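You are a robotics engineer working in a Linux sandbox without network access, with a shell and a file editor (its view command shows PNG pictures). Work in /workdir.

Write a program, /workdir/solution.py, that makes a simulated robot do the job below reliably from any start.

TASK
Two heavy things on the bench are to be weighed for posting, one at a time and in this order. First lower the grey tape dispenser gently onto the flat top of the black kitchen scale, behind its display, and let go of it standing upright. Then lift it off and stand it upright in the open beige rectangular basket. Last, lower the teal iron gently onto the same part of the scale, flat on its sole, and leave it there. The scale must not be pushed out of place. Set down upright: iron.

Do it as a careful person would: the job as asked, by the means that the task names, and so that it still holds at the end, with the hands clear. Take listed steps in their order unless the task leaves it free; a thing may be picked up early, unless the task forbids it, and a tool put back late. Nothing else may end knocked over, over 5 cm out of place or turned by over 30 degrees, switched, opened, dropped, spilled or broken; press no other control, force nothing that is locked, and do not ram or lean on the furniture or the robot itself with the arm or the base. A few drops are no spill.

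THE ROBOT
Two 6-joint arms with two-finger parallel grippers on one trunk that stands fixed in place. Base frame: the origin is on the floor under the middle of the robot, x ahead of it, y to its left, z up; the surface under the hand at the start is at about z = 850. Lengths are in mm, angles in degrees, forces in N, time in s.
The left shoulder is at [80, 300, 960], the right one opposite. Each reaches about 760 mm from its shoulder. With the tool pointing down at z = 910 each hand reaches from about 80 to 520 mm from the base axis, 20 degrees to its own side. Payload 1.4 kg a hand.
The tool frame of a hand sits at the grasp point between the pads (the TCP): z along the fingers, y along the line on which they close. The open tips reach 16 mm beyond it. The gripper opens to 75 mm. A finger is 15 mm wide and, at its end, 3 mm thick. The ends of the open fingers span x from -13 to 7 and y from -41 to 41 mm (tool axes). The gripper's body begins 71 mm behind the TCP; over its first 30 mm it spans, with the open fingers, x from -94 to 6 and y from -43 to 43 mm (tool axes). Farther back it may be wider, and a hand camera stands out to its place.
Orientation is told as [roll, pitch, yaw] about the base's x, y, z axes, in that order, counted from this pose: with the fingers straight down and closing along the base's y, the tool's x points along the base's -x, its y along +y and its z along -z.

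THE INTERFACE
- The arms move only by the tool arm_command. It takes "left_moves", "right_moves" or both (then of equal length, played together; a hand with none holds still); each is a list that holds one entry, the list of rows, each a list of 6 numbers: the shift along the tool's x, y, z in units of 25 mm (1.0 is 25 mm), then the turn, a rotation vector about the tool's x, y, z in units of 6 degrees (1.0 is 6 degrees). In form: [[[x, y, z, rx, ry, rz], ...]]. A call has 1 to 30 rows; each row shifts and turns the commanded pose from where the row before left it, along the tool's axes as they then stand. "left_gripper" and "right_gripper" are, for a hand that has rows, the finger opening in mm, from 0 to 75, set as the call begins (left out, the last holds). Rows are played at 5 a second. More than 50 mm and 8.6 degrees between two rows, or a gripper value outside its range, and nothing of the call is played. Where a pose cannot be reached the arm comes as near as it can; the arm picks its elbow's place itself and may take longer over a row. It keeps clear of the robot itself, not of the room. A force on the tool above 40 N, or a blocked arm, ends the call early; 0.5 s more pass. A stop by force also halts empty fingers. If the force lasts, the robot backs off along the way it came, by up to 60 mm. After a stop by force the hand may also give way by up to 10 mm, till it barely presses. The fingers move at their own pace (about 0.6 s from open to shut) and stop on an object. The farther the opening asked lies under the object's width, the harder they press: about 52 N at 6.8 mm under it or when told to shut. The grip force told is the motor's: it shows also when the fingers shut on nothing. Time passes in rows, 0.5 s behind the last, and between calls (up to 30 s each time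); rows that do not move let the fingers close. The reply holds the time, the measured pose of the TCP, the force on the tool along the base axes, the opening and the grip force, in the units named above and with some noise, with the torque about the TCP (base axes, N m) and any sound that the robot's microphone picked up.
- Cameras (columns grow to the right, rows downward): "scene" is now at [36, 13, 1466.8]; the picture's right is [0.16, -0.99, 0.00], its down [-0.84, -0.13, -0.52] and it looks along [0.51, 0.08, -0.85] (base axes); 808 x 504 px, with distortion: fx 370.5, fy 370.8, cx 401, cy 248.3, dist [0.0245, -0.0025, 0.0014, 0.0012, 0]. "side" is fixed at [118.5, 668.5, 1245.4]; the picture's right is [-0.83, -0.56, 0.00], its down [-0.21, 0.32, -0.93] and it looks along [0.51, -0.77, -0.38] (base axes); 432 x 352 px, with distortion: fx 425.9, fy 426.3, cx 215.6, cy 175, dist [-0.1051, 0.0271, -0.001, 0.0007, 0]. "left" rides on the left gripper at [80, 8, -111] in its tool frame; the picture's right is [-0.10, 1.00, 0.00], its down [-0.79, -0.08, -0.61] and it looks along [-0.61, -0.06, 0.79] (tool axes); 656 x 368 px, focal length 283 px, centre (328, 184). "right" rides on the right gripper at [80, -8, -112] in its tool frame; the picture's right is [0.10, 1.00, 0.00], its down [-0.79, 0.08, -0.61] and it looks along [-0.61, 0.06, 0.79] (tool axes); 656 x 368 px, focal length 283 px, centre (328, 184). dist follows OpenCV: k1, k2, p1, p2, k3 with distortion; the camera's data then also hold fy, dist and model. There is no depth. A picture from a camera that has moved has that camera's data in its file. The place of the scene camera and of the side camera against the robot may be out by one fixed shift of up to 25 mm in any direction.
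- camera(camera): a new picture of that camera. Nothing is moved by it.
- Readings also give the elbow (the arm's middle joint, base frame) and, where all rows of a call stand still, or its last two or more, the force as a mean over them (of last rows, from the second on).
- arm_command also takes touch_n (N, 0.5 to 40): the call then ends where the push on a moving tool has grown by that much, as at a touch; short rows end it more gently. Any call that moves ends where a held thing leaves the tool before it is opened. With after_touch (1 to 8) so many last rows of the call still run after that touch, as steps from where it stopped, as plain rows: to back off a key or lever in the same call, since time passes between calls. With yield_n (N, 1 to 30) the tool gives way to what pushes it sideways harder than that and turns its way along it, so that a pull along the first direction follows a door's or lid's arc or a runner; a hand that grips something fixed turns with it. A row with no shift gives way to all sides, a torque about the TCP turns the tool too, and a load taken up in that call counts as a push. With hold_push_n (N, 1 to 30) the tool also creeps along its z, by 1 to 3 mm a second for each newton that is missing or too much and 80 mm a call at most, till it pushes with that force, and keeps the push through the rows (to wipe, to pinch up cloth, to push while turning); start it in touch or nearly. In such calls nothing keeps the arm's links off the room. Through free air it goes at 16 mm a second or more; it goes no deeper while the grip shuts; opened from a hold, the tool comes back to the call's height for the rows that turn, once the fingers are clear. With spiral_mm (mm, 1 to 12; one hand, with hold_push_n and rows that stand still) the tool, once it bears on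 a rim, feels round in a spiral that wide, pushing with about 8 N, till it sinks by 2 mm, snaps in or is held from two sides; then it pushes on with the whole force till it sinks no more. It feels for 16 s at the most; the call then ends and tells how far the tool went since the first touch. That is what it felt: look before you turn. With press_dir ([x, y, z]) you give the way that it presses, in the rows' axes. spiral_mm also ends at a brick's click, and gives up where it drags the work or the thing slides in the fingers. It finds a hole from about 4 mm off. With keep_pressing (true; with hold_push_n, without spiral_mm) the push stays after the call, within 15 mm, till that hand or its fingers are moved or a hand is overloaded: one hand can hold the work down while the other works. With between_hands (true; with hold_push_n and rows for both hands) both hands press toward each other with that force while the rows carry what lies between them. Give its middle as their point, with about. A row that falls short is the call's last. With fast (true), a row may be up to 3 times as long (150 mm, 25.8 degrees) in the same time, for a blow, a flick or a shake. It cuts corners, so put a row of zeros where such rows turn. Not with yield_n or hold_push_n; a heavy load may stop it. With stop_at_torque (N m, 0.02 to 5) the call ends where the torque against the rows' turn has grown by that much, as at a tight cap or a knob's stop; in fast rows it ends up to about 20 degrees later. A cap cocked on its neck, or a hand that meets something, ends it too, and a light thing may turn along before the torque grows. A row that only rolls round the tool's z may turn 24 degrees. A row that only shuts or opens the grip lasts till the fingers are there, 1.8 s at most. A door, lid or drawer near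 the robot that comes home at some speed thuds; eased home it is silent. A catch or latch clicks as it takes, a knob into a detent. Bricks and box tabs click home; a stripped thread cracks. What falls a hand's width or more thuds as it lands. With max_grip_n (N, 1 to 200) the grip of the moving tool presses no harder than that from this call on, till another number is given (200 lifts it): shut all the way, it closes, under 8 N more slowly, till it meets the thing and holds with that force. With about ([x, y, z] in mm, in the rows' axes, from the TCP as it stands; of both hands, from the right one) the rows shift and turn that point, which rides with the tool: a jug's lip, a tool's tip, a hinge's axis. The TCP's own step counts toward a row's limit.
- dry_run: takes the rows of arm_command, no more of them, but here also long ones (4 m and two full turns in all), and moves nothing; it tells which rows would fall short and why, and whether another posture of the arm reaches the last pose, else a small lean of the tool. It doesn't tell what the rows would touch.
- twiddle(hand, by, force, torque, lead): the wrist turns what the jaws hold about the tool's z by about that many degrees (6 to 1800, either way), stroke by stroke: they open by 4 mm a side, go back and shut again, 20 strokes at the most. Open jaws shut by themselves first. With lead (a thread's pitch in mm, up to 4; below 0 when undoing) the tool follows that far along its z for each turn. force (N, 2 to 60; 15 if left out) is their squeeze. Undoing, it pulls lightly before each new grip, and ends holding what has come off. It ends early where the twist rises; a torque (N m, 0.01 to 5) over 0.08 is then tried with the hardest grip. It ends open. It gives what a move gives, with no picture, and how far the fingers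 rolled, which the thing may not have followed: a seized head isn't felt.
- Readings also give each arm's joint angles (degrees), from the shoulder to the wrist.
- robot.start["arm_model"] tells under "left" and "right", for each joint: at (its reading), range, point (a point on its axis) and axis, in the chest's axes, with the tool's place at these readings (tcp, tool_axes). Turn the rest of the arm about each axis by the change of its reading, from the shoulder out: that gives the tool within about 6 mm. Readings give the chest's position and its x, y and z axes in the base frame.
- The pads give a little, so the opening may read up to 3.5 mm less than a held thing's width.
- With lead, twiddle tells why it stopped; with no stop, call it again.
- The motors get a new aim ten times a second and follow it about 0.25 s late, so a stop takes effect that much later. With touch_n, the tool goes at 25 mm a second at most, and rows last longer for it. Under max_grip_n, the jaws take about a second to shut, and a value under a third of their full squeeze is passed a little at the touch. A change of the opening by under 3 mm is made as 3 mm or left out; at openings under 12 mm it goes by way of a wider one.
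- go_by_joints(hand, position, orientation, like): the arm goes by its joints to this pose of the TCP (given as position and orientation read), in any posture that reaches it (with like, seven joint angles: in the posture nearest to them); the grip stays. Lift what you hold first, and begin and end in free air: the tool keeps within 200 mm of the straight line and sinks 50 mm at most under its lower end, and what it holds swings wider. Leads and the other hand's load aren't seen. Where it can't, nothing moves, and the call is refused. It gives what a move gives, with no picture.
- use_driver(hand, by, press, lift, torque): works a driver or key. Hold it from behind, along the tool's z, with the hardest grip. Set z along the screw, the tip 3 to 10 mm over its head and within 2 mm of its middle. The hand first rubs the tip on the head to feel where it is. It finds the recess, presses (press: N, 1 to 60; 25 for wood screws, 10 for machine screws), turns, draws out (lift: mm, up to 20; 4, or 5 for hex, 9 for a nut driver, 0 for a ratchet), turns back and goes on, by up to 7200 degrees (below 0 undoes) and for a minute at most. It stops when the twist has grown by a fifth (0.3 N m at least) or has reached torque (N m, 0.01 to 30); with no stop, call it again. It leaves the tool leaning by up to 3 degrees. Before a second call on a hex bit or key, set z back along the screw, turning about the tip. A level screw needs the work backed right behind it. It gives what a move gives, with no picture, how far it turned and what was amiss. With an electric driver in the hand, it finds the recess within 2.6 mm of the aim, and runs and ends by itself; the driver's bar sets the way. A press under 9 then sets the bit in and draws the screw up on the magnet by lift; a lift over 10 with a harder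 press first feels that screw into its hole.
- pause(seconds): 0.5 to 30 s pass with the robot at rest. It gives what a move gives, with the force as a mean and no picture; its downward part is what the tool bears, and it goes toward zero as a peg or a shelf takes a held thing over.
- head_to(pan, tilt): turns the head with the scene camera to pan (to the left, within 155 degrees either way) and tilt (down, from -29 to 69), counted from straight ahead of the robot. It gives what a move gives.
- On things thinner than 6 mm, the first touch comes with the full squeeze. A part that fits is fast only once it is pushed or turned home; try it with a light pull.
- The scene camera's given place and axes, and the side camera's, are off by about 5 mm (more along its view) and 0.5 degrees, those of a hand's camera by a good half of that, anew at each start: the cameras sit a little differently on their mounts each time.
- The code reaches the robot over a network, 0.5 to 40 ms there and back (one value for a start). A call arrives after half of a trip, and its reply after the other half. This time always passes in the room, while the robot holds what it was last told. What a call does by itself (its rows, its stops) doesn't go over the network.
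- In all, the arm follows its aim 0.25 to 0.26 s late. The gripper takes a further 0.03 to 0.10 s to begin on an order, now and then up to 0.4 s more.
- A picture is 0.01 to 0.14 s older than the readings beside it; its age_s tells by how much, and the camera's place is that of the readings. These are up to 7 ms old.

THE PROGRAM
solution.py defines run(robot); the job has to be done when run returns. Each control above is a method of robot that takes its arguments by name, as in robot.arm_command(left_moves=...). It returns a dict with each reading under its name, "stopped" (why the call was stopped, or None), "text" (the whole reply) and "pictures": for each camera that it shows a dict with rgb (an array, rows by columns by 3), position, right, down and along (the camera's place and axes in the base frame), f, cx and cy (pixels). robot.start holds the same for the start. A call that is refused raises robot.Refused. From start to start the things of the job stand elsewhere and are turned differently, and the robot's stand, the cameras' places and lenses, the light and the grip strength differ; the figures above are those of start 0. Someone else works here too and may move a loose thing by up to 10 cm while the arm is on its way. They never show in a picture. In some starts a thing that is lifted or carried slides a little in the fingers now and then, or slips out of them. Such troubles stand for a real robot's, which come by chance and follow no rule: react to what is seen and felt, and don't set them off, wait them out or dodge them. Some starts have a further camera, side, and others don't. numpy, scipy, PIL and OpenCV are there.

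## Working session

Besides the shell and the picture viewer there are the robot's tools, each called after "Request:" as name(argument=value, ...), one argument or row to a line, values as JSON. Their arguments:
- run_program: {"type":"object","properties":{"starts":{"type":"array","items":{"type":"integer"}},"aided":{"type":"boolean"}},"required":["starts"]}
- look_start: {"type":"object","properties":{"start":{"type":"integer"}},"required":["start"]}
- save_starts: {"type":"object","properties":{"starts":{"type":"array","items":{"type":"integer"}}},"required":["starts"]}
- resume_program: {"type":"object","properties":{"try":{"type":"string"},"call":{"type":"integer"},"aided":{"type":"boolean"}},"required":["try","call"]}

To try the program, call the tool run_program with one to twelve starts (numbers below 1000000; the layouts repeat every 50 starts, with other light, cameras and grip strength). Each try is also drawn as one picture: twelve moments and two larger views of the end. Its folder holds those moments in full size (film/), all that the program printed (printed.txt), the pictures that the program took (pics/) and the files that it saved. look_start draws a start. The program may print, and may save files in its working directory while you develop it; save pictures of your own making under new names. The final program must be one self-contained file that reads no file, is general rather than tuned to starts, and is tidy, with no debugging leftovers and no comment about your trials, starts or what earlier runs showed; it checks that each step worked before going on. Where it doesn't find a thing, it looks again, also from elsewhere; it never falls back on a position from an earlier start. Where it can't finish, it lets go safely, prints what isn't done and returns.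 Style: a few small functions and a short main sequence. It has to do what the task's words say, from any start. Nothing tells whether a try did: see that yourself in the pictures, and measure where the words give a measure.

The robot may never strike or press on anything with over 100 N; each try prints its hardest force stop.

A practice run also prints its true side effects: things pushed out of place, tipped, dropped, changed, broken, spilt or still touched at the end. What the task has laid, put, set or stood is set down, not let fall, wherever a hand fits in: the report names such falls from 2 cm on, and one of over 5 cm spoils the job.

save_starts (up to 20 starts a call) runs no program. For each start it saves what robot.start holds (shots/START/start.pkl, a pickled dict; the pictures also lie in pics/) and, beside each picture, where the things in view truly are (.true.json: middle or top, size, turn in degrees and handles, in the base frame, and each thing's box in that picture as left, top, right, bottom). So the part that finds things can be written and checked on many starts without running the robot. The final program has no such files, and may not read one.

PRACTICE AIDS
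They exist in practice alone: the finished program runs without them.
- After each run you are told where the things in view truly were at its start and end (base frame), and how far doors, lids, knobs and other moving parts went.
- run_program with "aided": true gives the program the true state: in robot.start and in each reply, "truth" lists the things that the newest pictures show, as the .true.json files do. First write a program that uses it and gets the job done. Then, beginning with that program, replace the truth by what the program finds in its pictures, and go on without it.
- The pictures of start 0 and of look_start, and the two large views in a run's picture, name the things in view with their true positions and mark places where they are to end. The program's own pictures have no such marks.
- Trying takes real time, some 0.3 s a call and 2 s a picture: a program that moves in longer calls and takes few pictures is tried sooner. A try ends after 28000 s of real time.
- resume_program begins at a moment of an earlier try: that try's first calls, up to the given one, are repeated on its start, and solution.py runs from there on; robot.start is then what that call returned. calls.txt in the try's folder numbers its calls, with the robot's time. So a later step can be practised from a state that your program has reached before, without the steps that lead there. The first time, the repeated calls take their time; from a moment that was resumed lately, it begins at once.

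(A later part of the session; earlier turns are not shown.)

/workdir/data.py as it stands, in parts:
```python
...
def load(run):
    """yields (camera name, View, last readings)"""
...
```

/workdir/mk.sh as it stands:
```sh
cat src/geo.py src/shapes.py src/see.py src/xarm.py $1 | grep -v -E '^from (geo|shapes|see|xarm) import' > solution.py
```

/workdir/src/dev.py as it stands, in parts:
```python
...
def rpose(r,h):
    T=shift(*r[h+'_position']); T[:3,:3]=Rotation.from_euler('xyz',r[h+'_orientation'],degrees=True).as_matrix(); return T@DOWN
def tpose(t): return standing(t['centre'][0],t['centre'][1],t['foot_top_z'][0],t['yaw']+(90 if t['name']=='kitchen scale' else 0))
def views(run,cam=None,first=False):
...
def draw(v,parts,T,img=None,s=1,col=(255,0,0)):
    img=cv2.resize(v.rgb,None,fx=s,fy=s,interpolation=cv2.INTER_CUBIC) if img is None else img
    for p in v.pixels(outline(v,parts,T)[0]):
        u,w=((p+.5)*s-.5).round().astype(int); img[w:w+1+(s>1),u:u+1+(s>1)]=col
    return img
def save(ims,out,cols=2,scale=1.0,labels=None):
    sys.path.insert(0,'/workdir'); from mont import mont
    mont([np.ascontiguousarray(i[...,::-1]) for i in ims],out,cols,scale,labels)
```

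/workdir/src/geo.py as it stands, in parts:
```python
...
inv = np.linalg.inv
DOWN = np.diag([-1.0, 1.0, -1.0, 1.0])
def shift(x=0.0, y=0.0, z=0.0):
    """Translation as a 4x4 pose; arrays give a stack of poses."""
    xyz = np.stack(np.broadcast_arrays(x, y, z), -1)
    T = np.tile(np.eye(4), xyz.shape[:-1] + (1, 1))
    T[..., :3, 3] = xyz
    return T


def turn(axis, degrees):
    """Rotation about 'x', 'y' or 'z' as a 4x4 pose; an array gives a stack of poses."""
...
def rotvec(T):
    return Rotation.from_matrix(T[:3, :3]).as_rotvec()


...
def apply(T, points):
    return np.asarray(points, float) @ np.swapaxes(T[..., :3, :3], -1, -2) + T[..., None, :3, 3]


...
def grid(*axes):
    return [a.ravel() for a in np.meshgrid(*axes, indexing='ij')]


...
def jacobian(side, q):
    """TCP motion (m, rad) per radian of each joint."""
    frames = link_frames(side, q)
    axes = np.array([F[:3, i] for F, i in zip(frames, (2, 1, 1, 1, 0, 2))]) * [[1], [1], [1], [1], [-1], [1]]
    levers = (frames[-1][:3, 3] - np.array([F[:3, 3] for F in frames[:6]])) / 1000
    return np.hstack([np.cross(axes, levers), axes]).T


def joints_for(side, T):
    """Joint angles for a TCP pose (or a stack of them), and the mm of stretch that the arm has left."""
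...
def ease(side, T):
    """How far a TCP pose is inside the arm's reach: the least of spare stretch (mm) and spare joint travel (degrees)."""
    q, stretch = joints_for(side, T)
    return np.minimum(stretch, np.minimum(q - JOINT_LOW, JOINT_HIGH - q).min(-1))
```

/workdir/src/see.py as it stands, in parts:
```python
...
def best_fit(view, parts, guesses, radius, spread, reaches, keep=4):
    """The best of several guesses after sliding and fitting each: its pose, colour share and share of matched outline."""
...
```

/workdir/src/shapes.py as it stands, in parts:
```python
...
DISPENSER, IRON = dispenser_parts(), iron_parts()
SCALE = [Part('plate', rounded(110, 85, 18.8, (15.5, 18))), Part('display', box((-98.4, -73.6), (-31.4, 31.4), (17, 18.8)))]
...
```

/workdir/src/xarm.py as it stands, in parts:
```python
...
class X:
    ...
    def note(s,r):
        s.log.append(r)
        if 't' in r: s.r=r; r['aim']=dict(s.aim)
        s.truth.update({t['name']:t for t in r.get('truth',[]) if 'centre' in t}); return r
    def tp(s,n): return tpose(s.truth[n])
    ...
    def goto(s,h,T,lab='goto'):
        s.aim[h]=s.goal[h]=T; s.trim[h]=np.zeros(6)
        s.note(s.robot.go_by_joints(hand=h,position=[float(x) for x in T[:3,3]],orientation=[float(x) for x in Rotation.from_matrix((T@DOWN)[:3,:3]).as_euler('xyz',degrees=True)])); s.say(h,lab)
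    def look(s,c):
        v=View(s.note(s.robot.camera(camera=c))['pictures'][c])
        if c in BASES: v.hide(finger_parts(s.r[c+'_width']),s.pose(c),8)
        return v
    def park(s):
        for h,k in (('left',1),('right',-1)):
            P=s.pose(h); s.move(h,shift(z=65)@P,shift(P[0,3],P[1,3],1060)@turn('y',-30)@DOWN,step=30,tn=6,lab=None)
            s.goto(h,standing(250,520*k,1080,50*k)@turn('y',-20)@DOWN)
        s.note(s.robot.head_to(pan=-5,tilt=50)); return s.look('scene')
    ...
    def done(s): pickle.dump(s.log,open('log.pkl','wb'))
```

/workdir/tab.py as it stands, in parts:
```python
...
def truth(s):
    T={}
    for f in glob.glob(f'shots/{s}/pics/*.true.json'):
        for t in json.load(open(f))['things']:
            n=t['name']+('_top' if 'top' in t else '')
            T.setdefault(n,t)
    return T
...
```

```bash
cd /workdir && cat runs/008_start3/out.txt; python3 - <<'EOF'
import sys; sys.path.insert(0,'src')
from dev import *
np.set_printoptions(precision=2)
log=[r for r in pickle.load(open('runs/008_start3/log.pkl','rb')) if 't' in r]; h='right'
for r in log[6:22]+log[30:40]:
    q=joints_for(h,rpose(r,h))[0]; qc=joints_for(h,r['aim'][h])[0]; tau=jacobian(h,q).T@np.r_[r[h+'_ft_force'],r[h+'_moment']]
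    print(r['t'],q-qc,tau)
EOF
```

```text
goto     3.5 [ 250.   520.2 1079.4] err [ 0.   0.2 -0.6] [ 0.3  0.  -0.4] F [-1.0, -2.5, -2.6] w 75.1 0.1 | [462, -304, 926] -140 0 850  
goto     7.1 [ 249.5 -520.2 1079.5] err [-0.5 -0.2 -0.5] [-0.2 -0.1 -0. ] F [-3.2, 3.6, -4.3] w 75.1 0.0 | [481, -285, 926] -144 0 850  
goto     9.6 [ 400.6 -330.8 1119.2] err [ 0.6 -0.8 -0.8] [ 0.1  0.3 -0.3] F [3.6, -2.4, 4.3] w 75.1 0.0 | [481, -285, 926] -144 0 850  
        10.9 [ 436.6 -330.1 1118.1] err [-3.4 -0.1 -1.9] [0.1 0.4 0.1] F [-3.5, 0.1, -3.0] w 75.1 0.0 | [481, -285, 926] -144 0 850  
        12.2 [ 402.4 -329.4 1121.1] err [2.4 0.6 1.1] [-0.1 -0.4 -0.2] F [4.4, 0.1, 4.6] w 75.1 0.1 | [481, -285, 926] -144 0 850  
        13.6 [ 402.3 -290.  1119.4] err [ 2.3  0.  -0.6] [0.1 0.1 0.1] F [2.5, -0.6, 0.5] w 75.1 0.0 | [481, -285, 926] -144 0 850  
        14.9 [ 401.1 -329.8 1119.6] err [ 1.1  0.2 -0.4] [-0.2 -0.1 -0.4] F [-2.0, 1.4, -2.3] w 75.1 0.1 | [481, -285, 926] -144 0 850  
        16.2 [ 400.3 -329.7 1158.9] err [ 0.3  0.3 -1.1] [-0.2 -0.1 -0.4] F [-2.3, 1.1, -4.4] w 75.1 0.0 | [481, -285, 926] -144 0 850  
        17.5 [ 401.5 -330.4 1119. ] err [ 1.5 -0.4 -1. ] [-0.1  0.6 -0.4] F [4.0, -0.6, 2.7] w 75.1 0.1 | [481, -285, 926] -144 0 850  
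        18.6 [ 400.4 -330.5 1113.9] err [ 0.4 -0.5 -1.1] [-0.1  0.7 -0.4] F [2.2, 0.9, 2.7] w 75.1 0.0 | [481, -285, 926] -144 0 850  
        19.7 [ 400.8 -330.1 1108.9] err [ 0.8 -0.1 -1.1] [-0.1  0.7 -0.3] F [2.1, -0.2, 2.9] w 75.1 0.1 | [481, -285, 926] -144 0 850  
        20.9 [ 400.8 -330.5 1111.2] err [ 0.8 -0.5 -3.8] [-0.1  0.5 -0.4] F [-1.2, 0.8, -2.3] w 75.1 0.2 | [481, -285, 926] -144 0 850  
        22.0 [ 399.7 -330.1 1116.9] err [-0.3 -0.1 -3.1] [-0.1  0.2 -0.3] F [-0.9, 0.9, -2.6] w 75.1 0.0 | [481, -285, 926] -144 0 850  
        23.1 [ 398.7 -330.4 1124.9] err [-1.3 -0.4 -0.1] [-0.2 -0.2 -0.4] F [-3.7, 1.1, -3.1] w 75.1 0.2 | [481, -285, 926] -144 0 850  
        24.6 [ 399.4 -329.7 1120.3] err [-0.6  0.3  0.3] [-0.   0.3  0.3] F [1.4, -1.3, 3.2] w 75.1 0.1 | [481, -285, 926] -144 0 850  
        26.3 [ 399.4 -329.4 1120. ] err [-0.6  0.6  0. ] [-0.  -0.5 -0.3] F [-1.9, 1.2, -3.1] w 75.1 0.1 | [481, -285, 926] -144 0 850  
        28.0 [ 400.7 -330.2 1118.3] err [ 0.7 -0.2 -1.7] [-0.4  0.5  0.3] F [1.9, 0.6, 2.6] w 75.1 0.0 | [481, -285, 926] -144 0 850  
        29.6 [ 401.2 -330.1 1119.1] err [ 1.2 -0.1 -0.9] [ 0.4  0.2 -0.3] F [2.1, -1.0, 2.8] w 75.1 0.0 | [481, -285, 926] -144 0 850  
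(np.float64(16.34314575050762), np.float64(25.275238856936944), -110, np.int64(20), np.int64(20), np.int64(180))
goto    30.5 [ 430.3 -285.  1055.6] err [-0.7  0.6 -2.9] [0.6 0.2 0.2] F [-4.6, -1.8, -4.8] w 75.1 0.0 | [481, -285, 926] -144 0 850  
   fit 0.29 0.34 [ 0.4 -1.4 -3.5] [-1.   0.7  3.2]
        34.4 [ 451.3 -288.8 1024.3] err [-1.  -0.7  4.3] [-0.2 -0.5 -0.2] F [-1.4, -0.6, 1.1] w 75.1 0.1 | [481, -285, 926] -144 0 850  
   fit 0.28 0.41 [ -3.2 -12.1  -0. ] [-2.6 -1.3 -0.6]
        36.2 [ 468.5 -294.6  980.3] err [-0.5  2.2  4.8] [ 0.6 -0.5  0.4] F [-3.7, 0.3, -0.1] w 75.1 0.1 | [481, -285, 926] -144 0 850  
settle  36.9 [ 468.5 -296.7  975.5] err [-0.5  0.1  0. ] [ 0.1  0.1 -0. ] F [0.3, 0.8, 1.3] w 75.1 0.1 | [481, -285, 926] -144 0 850  
settle  37.6 [ 468.5 -296.7  975.5] err [-0.5  0.1  0. ] [ 0.1  0.1 -0. ] F [0.3, -0.1, 1.9] w 75.1 0.0 | [481, -285, 926] -144 0 850  
   fit 0.18 0.28 [-16.3  -6.8  -1. ] [ 0.5  3.  -1.2]
shut    39.6 [ 470.1 -297.   975.2] err [ 1.1 -0.2 -0.3] [-0.1 -0.4 -0. ] F [1.4, 1.0, 1.9] w 29.2 57.2 | [481, -285, 926] -144 0 850  
   held 0.36 [  0.   -0.2 128.9] [ 0.  -2.8  0.9] lean 1.3
w3      41.1 [ 470.2 -296.5  975.7] err [1.2 0.3 0.2] [-0.3 -0.5 -0. ] F [-0.8, -0.6, -2.3] w 29.2 57.2 | [481, -285, 926] -144 0 850  
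w6      42.4 [ 470.6 -297.1  976.4] err [ 1.6 -0.3  0.9] [-0.3 -0.6 -0. ] F [-1.4, -0.5, -6.2] w 29.2 57.2 | [481, -285, 926] -144 0 850  
w9      43.8 [ 470.8 -297.5  976.9] err [ 1.8 -0.7  1.4] [-0.4 -0.7 -0.2] F [-2.8, -0.7, -8.8] w 29.2 56.6 | [481, -285, 926] -144 0 850  
w11     44.9 [ 470.7 -297.9  977.1] err [ 1.7 -1.1  1.6] [-0.4 -0.7 -0.2] F [-3.6, -0.6, -10.5] w 29.2 56.6 | [481, -285, 926] -144 0 850  
w12     46.0 [ 470.7 -297.6  977.3] err [ 1.7 -0.8  1.8] [-0.5 -0.7 -0.1] F [-2.3, 0.1, -10.6] w 29.2 57.0 | [481, -285, 926] -144 0 850  
w13     47.1 [ 470.9 -297.8  977.6] err [ 1.9 -1.   2.1] [-0.5 -0.7  0. ] F [-0.4, -0.2, -10.7] w 29.2 56.8 | [481, -285, 926] -143 0 850  
lift    49.0 [ 469.1 -299.6 1011.4] err [-1.  -2.6 -3.8] [-1.1  0.3 -0. ] F [-4.5, -0.8, -15.3] w 29.2 57.7 | [478, -288, 959] -144 1 881  
   held 0.45 [  1.4   0.  128.4] [ 0.2 -1.  -0.3] lean 1.6
settle  49.9 [ 468.5 -298.4 1016. ] err [-1.6 -1.4  0.8] [-0.9  0.3  0.1] F [2.5, 0.8, -10.9] w 29.2 56.6 | [478, -288, 964] -144 1 886  
settle  50.6 [ 468.8 -299.3 1015.7] err [-1.3 -2.3  0.5] [-0.8  0.3 -0.1] F [-2.3, -0.2, -12.8] w 29.2 57.3 | [478, -287, 964] -144 1 886  
over    55.2 [ 478.9  -54.4 1024.1] err [ 1.4 -3.   2.7] [ 0.4 -0.7 -0.6] F [-6.4, -5.4, -16.3] w 29.2 57.0 | [480, -39, 970] -111 0 894  
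   held 0.24 [  1.7  -0.  130.3] [0.4 2.3 0.6] lean 1.7
settle  56.1 [ 478.9  -53.8 1022. ] err [ 1.4 -2.4  0.6] [-0.3  0.1 -0.3] F [-5.8, -4.1, -15.9] w 29.2 57.2 | [480, -40, 968] -111 1 889  
settle  56.8 [ 478.1  -50.6 1022. ] err [0.6 0.8 0.6] [-0.   0.1  0.1] F [-3.0, -2.4, -14.9] w 29.2 57.1 | [478, -36, 968] -110 1 889  
down    58.1 [ 478.8  -49.9 1020.7] err [1.3 1.5 3.3] [0.  0.  0.1] F [3.3, 2.2, -9.2] w 29.2 57.0 | [480, -35, 966] -110 1 888  
down    59.3 [ 479.1  -49.7 1015.3] err [1.6 1.7 1.9] [-0.1  0.2  0.1] F [1.9, 0.8, -8.6] w 29.2 57.2 | [479, -35, 961] -110 1 882  
down    60.4 [ 479.   -49.1 1009.4] err [1.5 2.3 0. ] [-0.2  0.4  0.1] F [3.4, 2.6, -9.1] w 29.4 57.5 | [481, -35, 951] -110 2 873  
down    61.5 [ 479.8  -48.6 1004.6] err [ 2.3  2.8 -0.8] [-0.2  0.4  0.1] F [4.3, 1.9, -8.8] w 29.4 57.4 | [481, -35, 946] -110 2 868  
down    62.6 [ 480.   -48.3 1003.4] err [2.5 3.1 2. ] [-0.3  0.1  0.1] F [6.1, 4.9, -6.8] w 29.4 57.1 | [482, -34, 945] -110 1 867  
down    63.7 [ 480.4  -48.  1002.9] err [2.9 3.4 5.5] [-0.2 -0.4  0.1] F [5.8, 5.2, -5.1] w 29.4 56.9 | [482, -34, 944] -110 1 868  
down    64.8 [ 481.8  -47.9 1002.3] err [4.3 3.5 8.9] [-0.1 -1.1 -0. ] F [6.3, 4.5, -3.4] w 29.4 57.5 | [484, -33, 944] -111 0 868  
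down    66.0 [ 481.9  -48.1 1001.9] err [ 4.4  3.3 12.5] [ 0.2 -1.5 -0.1] F [5.5, 4.7, -2.7] w 29.4 57.0 | [484, -33, 944] -111 0 868  
down    67.1 [ 481.8  -47.9 1001.5] err [ 4.3  3.5 16.1] [ 0.3 -1.7 -0.1] F [5.5, 5.3, -1.1] w 29.4 57.0 | [484, -33, 944] -111 0 868  
down    68.2 [ 481.7  -47.7 1001.3] err [ 4.2  3.7 19.9] [ 0.6 -2.   0.2] F [5.8, 4.0, -1.3] w 29.4 56.8 | [484, -33, 944] -111 0 868  
relax   70.1 [480.7 -47.1 999.5] err [-1.   0.6 -1.8] [-0.   0.4  0.1] F [1.2, 0.8, 0.0] w 29.4 56.8 | [484, -33, 944] -111 0 868  
open    72.5 [480.8 -47.2 999.5] err [-0.9  0.5 -1.8] [-0.   0.4  0.1] F [-0.2, 0.7, -0.3] w 75.1 0.1 | [484, -33, 944] -111 0 868  
back    73.9 [ 450.3  -60.8 1051.7] err [ 1.9  0.7 -9.6] [-0.5  0.8  0.4] F [0.2, -1.8, -2.9] w 75.1 0.0 | [484, -33, 944] -111 0 868  
9.6 [-0.07  0.34 -0.25  0.2  -0.15  0.21] [-0.68 -0.69 -1.89 -1.29 -0.29 -0.11]
10.9 [-0.12 -0.49  0.7   0.21  0.16 -0.12] [-0.04  0.54  1.5   1.14 -0.01 -0.  ]
12.2 [ 0.27  0.18 -0.17 -0.44 -0.33  0.29] [ 0.11 -0.84 -2.19 -1.57  0.06  0.03]
13.6 [-0.09  0.51 -0.31 -0.1   0.16 -0.06] [-0.19  0.19 -0.47 -0.61 -0.08 -0.05]
14.9 [ 0.33  0.05  0.13 -0.33 -0.66  0.38] [0.38 0.39 1.06 0.74 0.17 0.1 ]
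16.2 [ 0.33 -0.24  0.59 -0.5  -0.66  0.39] [0.25 0.88 1.64 1.04 0.07 0.08]
17.5 [ 0.22  0.75 -0.7   0.5  -0.61  0.32] [-0.11 -0.18 -1.36 -1.14 -0.09 -0.04]
18.6 [ 0.17  0.61 -0.62  0.66 -0.59  0.28] [ 0.32 -0.5  -1.16 -0.74  0.17  0.09]
19.7 [ 0.24  0.69 -0.67  0.64 -0.56  0.26] [-0.01 -0.52 -1.21 -0.72 -0.   -0.  ]
20.9 [ 0.17  0.28  0.43 -0.25 -0.57  0.3 ] [0.24 0.55 1.   0.58 0.07 0.01]
22.0 [ 0.18 -0.18  0.8  -0.46 -0.48  0.26] [0.24 0.63 1.01 0.51 0.1  0.07]
23.1 [ 0.13 -0.49  0.55 -0.3  -0.51  0.25] [0.2  0.29 1.43 1.12 0.06 0.07]
24.6 [-0.03  0.14 -0.35  0.47  0.23 -0.24] [-0.37 -0.72 -1.24 -0.64 -0.21 -0.09]
26.3 [ 0.14 -0.67  0.89 -0.74 -0.21  0.39] [0.25 0.64 1.19 0.74 0.09 0.13]
28.0 [ 0.18  0.4  -0.18  0.21 -0.29 -0.43] [ 0.25 -0.47 -1.05 -0.63  0.11  0.03]
29.6 [-0.13  0.37 -0.19  0.04  0.18  0.39] [-0.29 -0.51 -1.21 -0.78 -0.1  -0.01]
42.4 [0.17 0.95 1.34 1.95 1.96 0.77] [-0.17  2.22  2.25  0.66  0.21  0.12]
43.8 [0.15 1.75 1.93 3.08 2.77 1.23] [-0.27  3.18  3.43  1.16  0.3   0.22]
44.9 [0.09 2.24 2.38 3.84 3.42 1.45] [-0.28  3.84  4.2   1.5   0.35  0.31]
46.0 [0.16 2.45 2.67 4.14 3.67 1.55] [0.05 4.01 4.01 1.3  0.59 0.3 ]
47.1 [0.12 2.72 2.83 4.55 4.05 1.55] [-0.08  4.08  3.6   0.9   0.62  0.28]
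49.0 [0.13 2.97 3.66 4.75 3.66 1.42] [-0.35  5.59  5.91  2.13  0.62  0.4 ]
49.9 [0.3  2.94 3.37 5.39 3.04 1.17] [0.35 4.44 3.16 0.37 0.64 0.09]
50.6 [0.25 2.99 3.25 5.78 2.52 0.96] [-0.04  4.82  4.7   1.53  0.52  0.2 ]
55.2 [-0.06  2.75  4.44  4.52  2.65  1.31] [-0.66  6.88  6.63  3.12  0.36  0.42]
56.1 [-0.27  3.19  3.64  5.24  2.55  1.18] [-0.33  6.85  6.27  2.8   0.45  0.45]
```

```bash
cd /workdir && python3 - <<'EOF'
import sys; sys.path.insert(0,'src')
from dev import *
V=views('runs/008_start3'); ims=[]
for v in V:
    if v.name=='right':
        img=v.rgb.copy(); img[v.hidden>0]=img[v.hidden>0]//2+[0,0,90]; ims.append(draw(v,IRON,tpose(v.truth['iron']),img))
ims=[ims[i] for i in (0,1,2,3,5)]+[cv2.resize(V[-1].rgb[150:380,250:660],(656,368))]
save(ims,'tmp/a.png',2,1)
EOF
```

```text
(no output)
```

View /workdir/tmp/a.png

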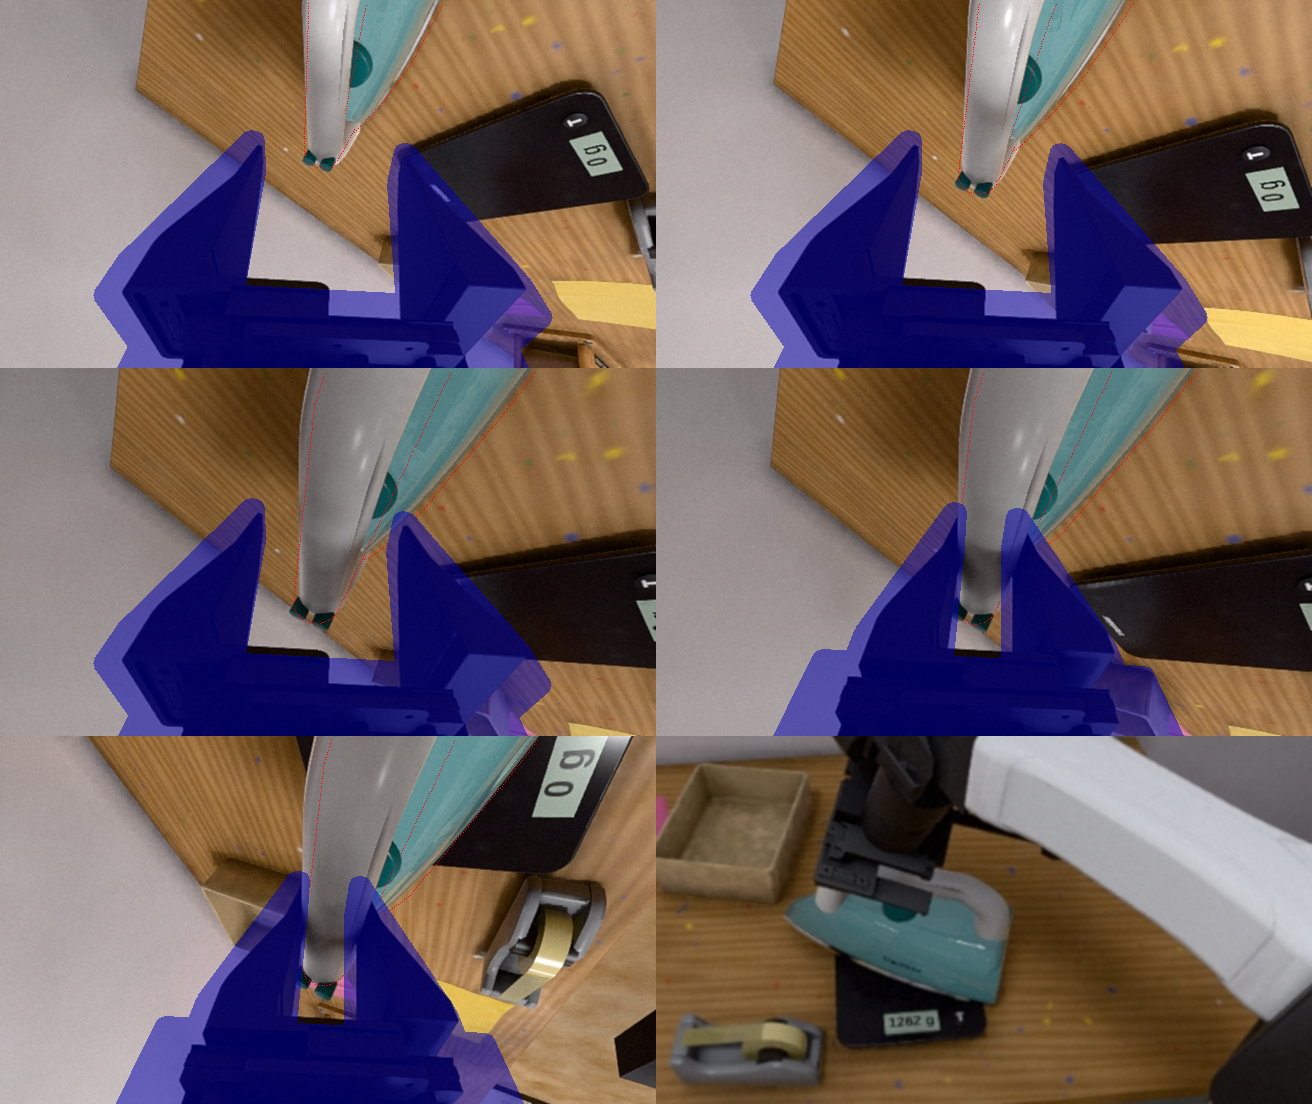

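```bash
cd /workdir && cat > c5.py <<'EOF'
import sys; sys.path.insert(0,'src')
from dev import *
items=[]
for run in sorted(glob.glob('runs/005*'))+['runs/008_start3']:
    for v in views(run,['scene','right']):
        if 'iron' not in v.truth or (run.endswith('008_start3') and v.name=='scene' and v.k>12): continue
        T=tpose(v.truth['iron'])
        if v.name=='scene':
            S0=tpose(v.truth['kitchen scale']); S,_,m=best_fit(v,SCALE,[S0],40,(10,10,8,.3,.3,.5),(4,3,2,1.5,1.5))
            F,sh,m=best_fit(v,IRON,[S@inv(S0)@T],5,(3,3,2,.3,.3,.5),(3,2,1.5,1.5))
        else: F,sh,m=best_fit(v,IRON,[T],40,(10,10,10,4,4,4),(14,10,8,6,4,3,2,1.5,1.5))
        print(run[5:],v.name,v.k,round(sh,2),round(m,2),F[:3,3]-T[:3,3],np.degrees(rotvec(F@inv(T))))
        items.append((v,F,sh,m))
pickle.dump(items,open('tmp/iron_items.pkl','wb'))
save([draw(v,IRON,F) for v,F,sh,m in items if v.name=='right' and '005' in v.run][:8],'tmp/a.png',2,1)
EOF
python3 c5.py
```

```text
005_start1 scene 5 0.8 0.41 [14.5 -2.4  4.8] [0.1 0.  0.1]
005_start1 right 16 0.33 0.33 [-15.1   6.4  -4.8] [ 1.3 -1.1 -0.9]
005_start1 right 18 0.47 0.31 [-11.7   1.9  -2.5] [ 1.   2.7 -0.3]
005_start1 right 20 0.66 0.25 [-0.8  0.  -3. ] [ 1.  -0.3 -3.6]
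005_start12 scene 5 0.84 0.48 [ 0.6 12.5 -2.2] [ 0.   0.  -0.1]
005_start12 right 16 0.36 0.49 [14.6  0.1  7.2] [3.2 0.1 3.3]
005_start12 right 18 0.75 0.29 [15.8  2.4  4.3] [1.3 0.  2.7]
005_start12 right 20 0.63 0.4 [36.4  5.5  4.7] [0.2 1.8 1.7]
005_start2 scene 5 0.71 0.4 [  6.7 -10.7   7.4] [-0.  -0.   0.2]
005_start2 right 16 0.42 0.22 [49.7 -3.9  2.1] [-1.7 -1.2  3.5]
005_start2 right 18 0.42 0.19 [16.3  7.1 -0.2] [-2.9 -0.4  1.8]
005_start2 right 20 0.32 0.2 [19.8  5.6  1.2] [-3.7 -2.5 -1.3]
005_start4 scene 5 0.86 0.51 [-6.  -4.   1.9] [ 0.   0.1 -0.1]
005_start4 right 18 0.17 0.21 [ 2.4 -4.4 -0.5] [-0.5 -1.2 -2.4]
005_start4 right 20 0.85 0.38 [ 8.9 -1.2 -3.9] [-0.5 -2.2 -1.5]
005_start4 right 22 0.69 0.46 [ 5.2  0.7 -2.4] [-0.1 -2.2 -2.4]
005_start6 scene 5 0.82 0.48 [20.2  9.3 -0.9] [ 0.   0.  -0.1]
005_start6 right 18 0.16 0.23 [13.2  1.1  2.6] [ 1.8 -0.2  2.2]
005_start6 right 20 0.21 0.11 [11.1 15.  -5.8] [ 3.4  0.3 -0.1]
005_start6 right 22 0.69 0.28 [ 4.1 11.1 -1.2] [ 3.7 -3.2  3.1]
005_start7 scene 5 0.88 0.38 [-5.2  2.  -1. ] [-0.   0.   0.2]
005_start7 right 18 0.5 0.3 [12.7 -8.5  5.7] [ 0.4 -1.1  3.3]
005_start7 right 20 0.73 0.27 [25.1  4.9  6.2] [-2.6 -7.5  0.4]
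005_start7 right 22 0.79 0.3 [25.7  4.5  4.8] [-1.  -6.7  2.7]
008_start3 scene 6 0.95 0.44 [-1.5 -7.1 -0. ] [0.  0.1 0.3]
008_start3 right 25 0.29 0.34 [ 0.4 -1.4 -3.5] [-1.   0.7  3.2]
008_start3 right 27 0.28 0.41 [ -2.9 -13.6  -3.5] [-3.5 -0.6  2.5]
008_start3 right 31 0.2 0.33 [ -8.6 -14.2  -6.4] [-3.6  2.6  1.1]
008_start3 right 33 0.22 0.36 [ -3.2 -10.5  -4.4] [-1.4 -0.   0.3]
008_start3 right 41 0.19 0.43 [ -2.5 -11.2   0.8] [-1.7  0.2  0.5]
008_start3 right 46 0.1 0.35 [2.4 3.9 2.8] [0.5 0.4 1.5]
008_start3 right 63 0.12 0.38 [ 0.4  1.5 -1.7] [-1.4  1.   2.2]
008_start3 right 65 0.24 0.36 [ 0.3 -8.2 -3. ] [-3.4  0.3  1.4]
```

View /workdir/tmp/a.png

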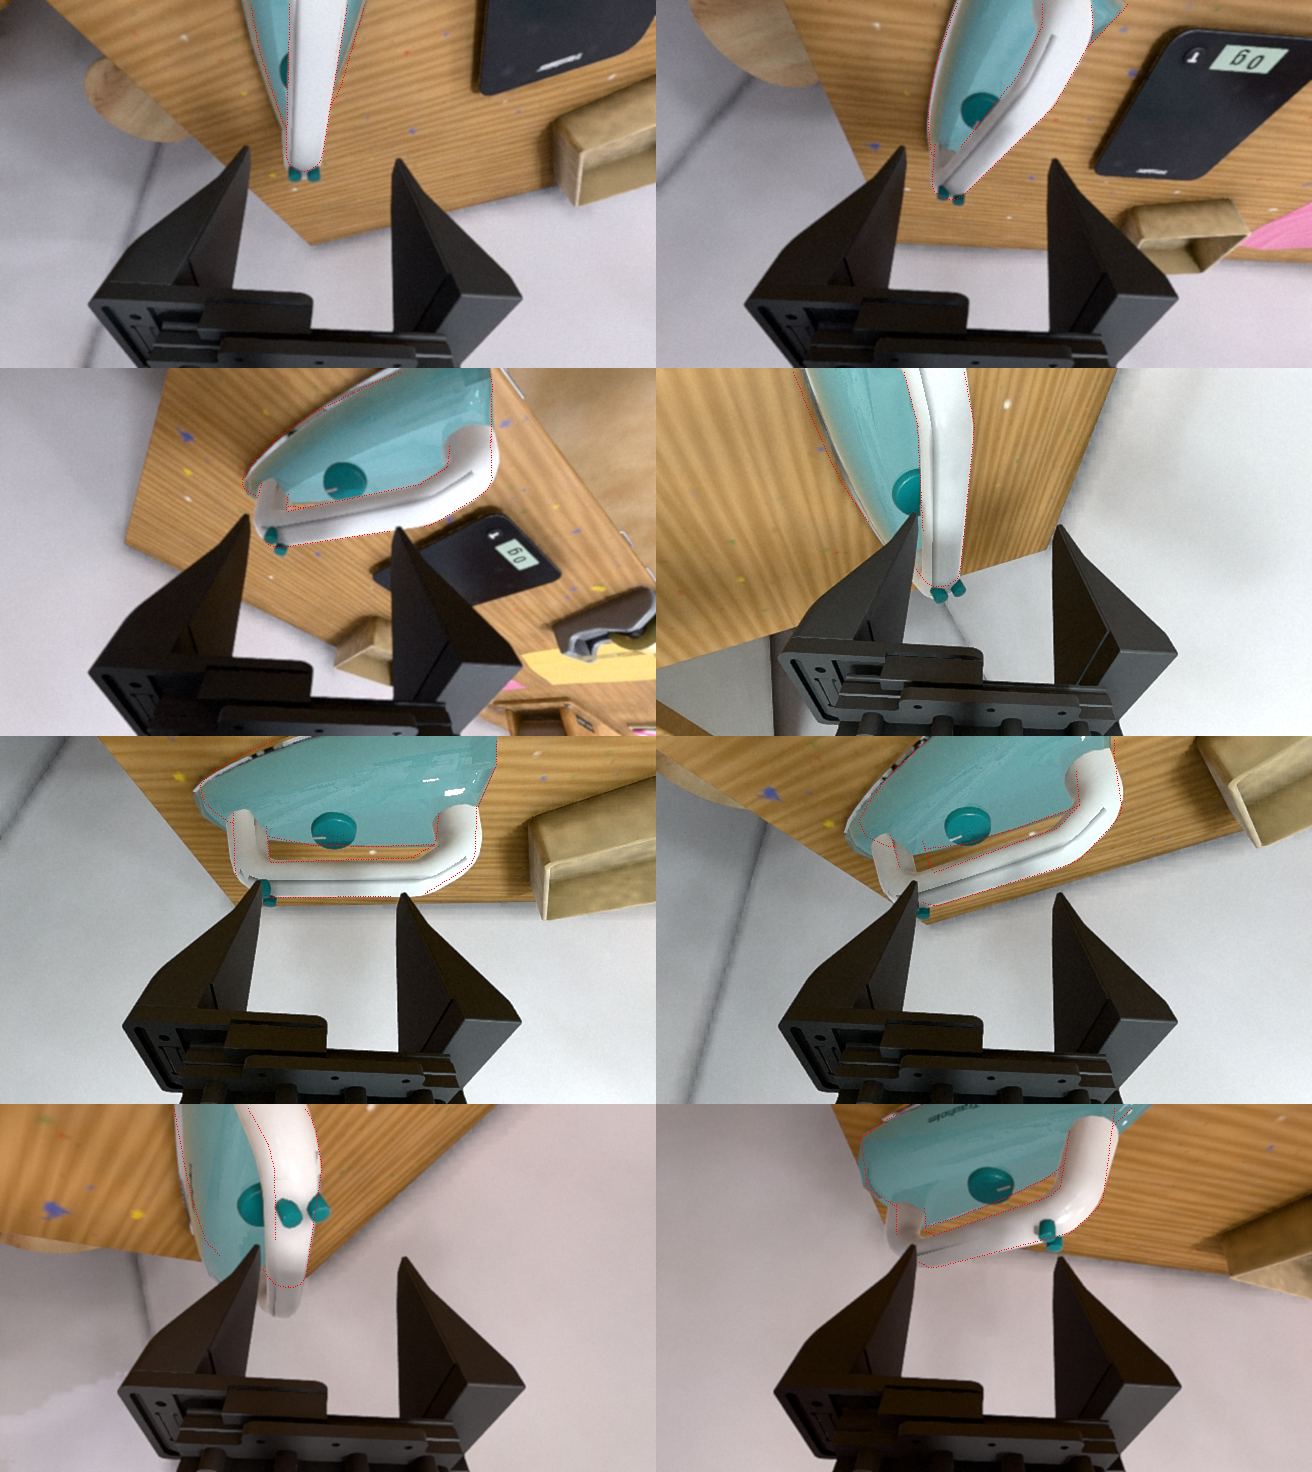

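```bash
cd /workdir && cat > x5.py <<'EOF'
def run(robot):
    x=X(robot); h='right'; x.watch='iron'
    try:
        x.park(); x.note(robot.pause(seconds=2)); x.look('scene'); I=x.tp('iron')
        az,tilt,d,spin=grid(np.arange(-120,121,10),np.arange(0,75,5),[150,190,230],[0,-30,30,-60,60,-90,90])
        T=shift(I[0,3],I[1,3],920)@turn('z',az)@turn('y',-tilt)@DOWN@turn('z',spin)@shift(-5,0,-d)
        cam=apply(T,[[88,-8,-121]])[:,0]; good=(ease(h,T)>8)&(T[:,2,3]>1025)&(cam[:,2]>1020)&(cam[:,0]>200)&(T[:,1,3]<0)
        ks=list(np.flatnonzero(good)); u=cam-[I[0,3],I[1,3],920]; u/=np.linalg.norm(u,axis=1,keepdims=True)
        pick=[min(ks,key=lambda k:tilt[k]+abs(spin[k]))]
        while len(pick)<9: pick.append(max(ks,key=lambda k:min(np.linalg.norm(u[k]-u[j]) for j in pick)-.001*abs(spin[k])))
        for k in sorted(pick,key=lambda k:np.arctan2(-u[k,1],-u[k,0])):
            try: x.goto(h,T[k]); x.look(h)
            except robot.Refused as e: print(e)
    finally: x.done()
EOF
sh mk.sh x5.py
```

```text
(no output)
```

Request:
run_program(
  starts=[9,18],
  aided=true,
)

```text
start 9: the program ran to its end; ended at 22 s after 26 calls; force stops 0; side effects: none; picture: runs/009_start9/film.png
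truly, at the start (base frame, mm): tape dispenser middle [376.0, 120.0, 886.0], turned 73.0 degrees; kitchen scale pan top [478.0, -100.0, 868.0], turned -90.0 degrees; scrap basket top [727.0, 112.0, 856.0], turned 166.0 degrees; iron middle [469.0, -377.0, 926.0], turned -93.0 degrees; felt square middle [442.0, 338.0, 851.0], its own corners [[350.0, 448.0, 851.0], [331.0, 252.0, 851.0], [528.0, 232.0, 852.0], [548.0, 428.0, 851.0]], 100% lying open; kitchen scale tare button middle [374.0, -155.0, 869.0], slid to -0.0 (shut 0.0, open 2.0); iron heat dial middle [468.0, -392.0, 929.0], turned to 0.0 degrees (shut 0.0, open 270.0); kitchen scale middle [460.0, -100.0, 859.0], turned -90.0 degrees; linen square middle [715.0, 336.0, 851.0], its own corners [[606.0, 433.0, 852.0], [615.0, 238.0, 851.0], [812.0, 246.0, 853.0], [803.0, 440.0, 853.0]], 100% lying open; drum carder crank middle [546.0, 620.0, 996.0], turned to 0.0 degrees (shut 0.0, open 360.0); scrap basket middle [727.0, 112.0, 885.0], turned 166.0 degrees; tailors chalk drawer middle [536.0, -53.0, 688.0], slid to 0.0 (shut 0.0, open 382.0); drum carder drum middle [650.0, 620.0, 960.0], turned to 0.0 degrees (shut 0.0, open 360.0)
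truly, at the end (base frame, mm): tape dispenser middle [376.0, 120.0, 886.0], turned 73.0 degrees; kitchen scale pan top [478.0, -100.0, 868.0], turned -90.0 degrees; scrap basket top [727.0, 112.0, 856.0], turned 166.0 degrees; iron middle [469.0, -377.0, 926.0], turned -93.0 degrees; iron heat dial middle [468.0, -392.0, 929.0], turned to 0.0 degrees (shut 0.0, open 270.0); kitchen scale tare button middle [374.0, -155.0, 869.0], slid to -0.0 (shut 0.0, open 2.0); drum carder crank middle [546.0, 620.0, 996.0], turned to 0.0 degrees (shut 0.0, open 360.0); felt square middle [442.0, 338.0, 851.0], its own corners [[350.0, 448.0, 851.0], [331.0, 252.0, 851.0], [528.0, 232.0, 852.0], [548.0, 428.0, 851.0]], 100% lying open; kitchen scale middle [460.0, -100.0, 859.0], turned -90.0 degrees; drum carder drum middle [650.0, 620.0, 960.0], turned to 0.0 degrees (shut 0.0, open 360.0); wool feed board middle [470.0, 820.0, 862.0], turned -90.0 degrees
truly, parts that move: kitchen scale tare button slides from 0 (shut) to 2 (open) mm: -0 at the start, -0 to -0 on the way, -0 at the end; iron heat dial turns from 0 (shut) to 270 (open) degrees: 0 at the start, 0 to 0 on the way, 0 at the end; drum carder crank turns from 0 (shut) to 360 (open) degrees: 0 at the start, 0 to 0 on the way, 0 at the end; tailors chalk drawer slides from 0 (shut) to 382 (open) mm: 0 at the start, 0 to 0 on the way, 0 at the end; drum carder drum turns from 0 (shut) to 360 (open) degrees: 0 at the start, 0 to 0 on the way, 0 at the end

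start 18: the program ran to its end; ended at 23 s after 26 calls; force stops 0; side effects: none; picture: runs/009_start18/film.png
truly, at the start (base frame, mm): tape dispenser middle [399.0, 72.0, 886.0], turned -134.0 degrees; kitchen scale pan top [478.0, -100.0, 868.0], turned -90.0 degrees; scrap basket top [743.0, 53.0, 856.0], turned -53.0 degrees; iron middle [489.0, -292.0, 926.0], turned -178.0 degrees; felt square middle [442.0, 338.0, 851.0], its own corners [[350.0, 448.0, 851.0], [331.0, 252.0, 851.0], [528.0, 232.0, 852.0], [548.0, 428.0, 851.0]], 100% lying open; iron heat dial middle [474.0, -293.0, 929.0], turned to 0.0 degrees (shut 0.0, open 270.0); kitchen scale tare button middle [374.0, -155.0, 869.0], slid to -0.0 (shut 0.0, open 2.0); kitchen scale middle [460.0, -100.0, 859.0], turned -90.0 degrees; linen square middle [715.0, 336.0, 851.0], its own corners [[606.0, 433.0, 852.0], [615.0, 238.0, 851.0], [812.0, 246.0, 853.0], [803.0, 440.0, 853.0]], 100% lying open; foil board middle [170.0, -750.0, 852.0], turned -180.0 degrees; drum carder drum middle [650.0, 620.0, 960.0], turned to 0.0 degrees (shut 0.0, open 360.0); scrap basket middle [743.0, 53.0, 885.0], turned -53.0 degrees; tailors chalk drawer middle [536.0, -53.0, 688.0], slid to 0.0 (shut 0.0, open 382.0)
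truly, at the end (base frame, mm): tape dispenser middle [399.0, 72.0, 886.0], turned -134.0 degrees; kitchen scale pan top [478.0, -100.0, 868.0], turned -90.0 degrees; scrap basket top [743.0, 53.0, 856.0], turned -53.0 degrees; iron middle [520.0, -372.0, 926.0], turned -177.0 degrees; iron heat dial middle [505.0, -373.0, 929.0], turned to 0.0 degrees (shut 0.0, open 270.0); kitchen scale tare button middle [374.0, -155.0, 869.0], slid to -0.0 (shut 0.0, open 2.0); kitchen scale middle [460.0, -100.0, 859.0], turned -90.0 degrees; drum carder crank middle [546.0, 620.0, 996.0], turned to 0.0 degrees (shut 0.0, open 360.0); felt square middle [442.0, 338.0, 851.0], its own corners [[350.0, 448.0, 851.0], [331.0, 252.0, 851.0], [528.0, 232.0, 852.0], [548.0, 428.0, 851.0]], 100% lying open; drum carder drum middle [650.0, 620.0, 960.0], turned to 0.0 degrees (shut 0.0, open 360.0)
truly, parts that move: iron heat dial turns from 0 (shut) to 270 (open) degrees: 0 at the start, 0 to 0 on the way, 0 at the end; kitchen scale tare button slides from 0 (shut) to 2 (open) mm: -0 at the start, -0 to -0 on the way, -0 at the end; drum carder drum turns from 0 (shut) to 360 (open) degrees: 0 at the start, 0 to 0 on the way, 0 at the end; tailors chalk drawer slides from 0 (shut) to 382 (open) mm: 0 at the start, 0 to 0 on the way, 0 at the end; drum carder crank turns from 0 (shut) to 360 (open) degrees: 0 at the start, 0 to 0 on the way, 0 at the end
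```

```bash
cd /workdir && python3 - <<'EOF'
import sys; sys.path.insert(0,'src')
from dev import *
ims=[]
for run in ('runs/009_start9','runs/009_start18'):
    for v in views(run,['right']): ims.append(draw(v,IRON,tpose(v.truth['iron']))[:230,80:580])
save(ims,'tmp/a.png',3,1)
EOF
```

```text
(no output)
```

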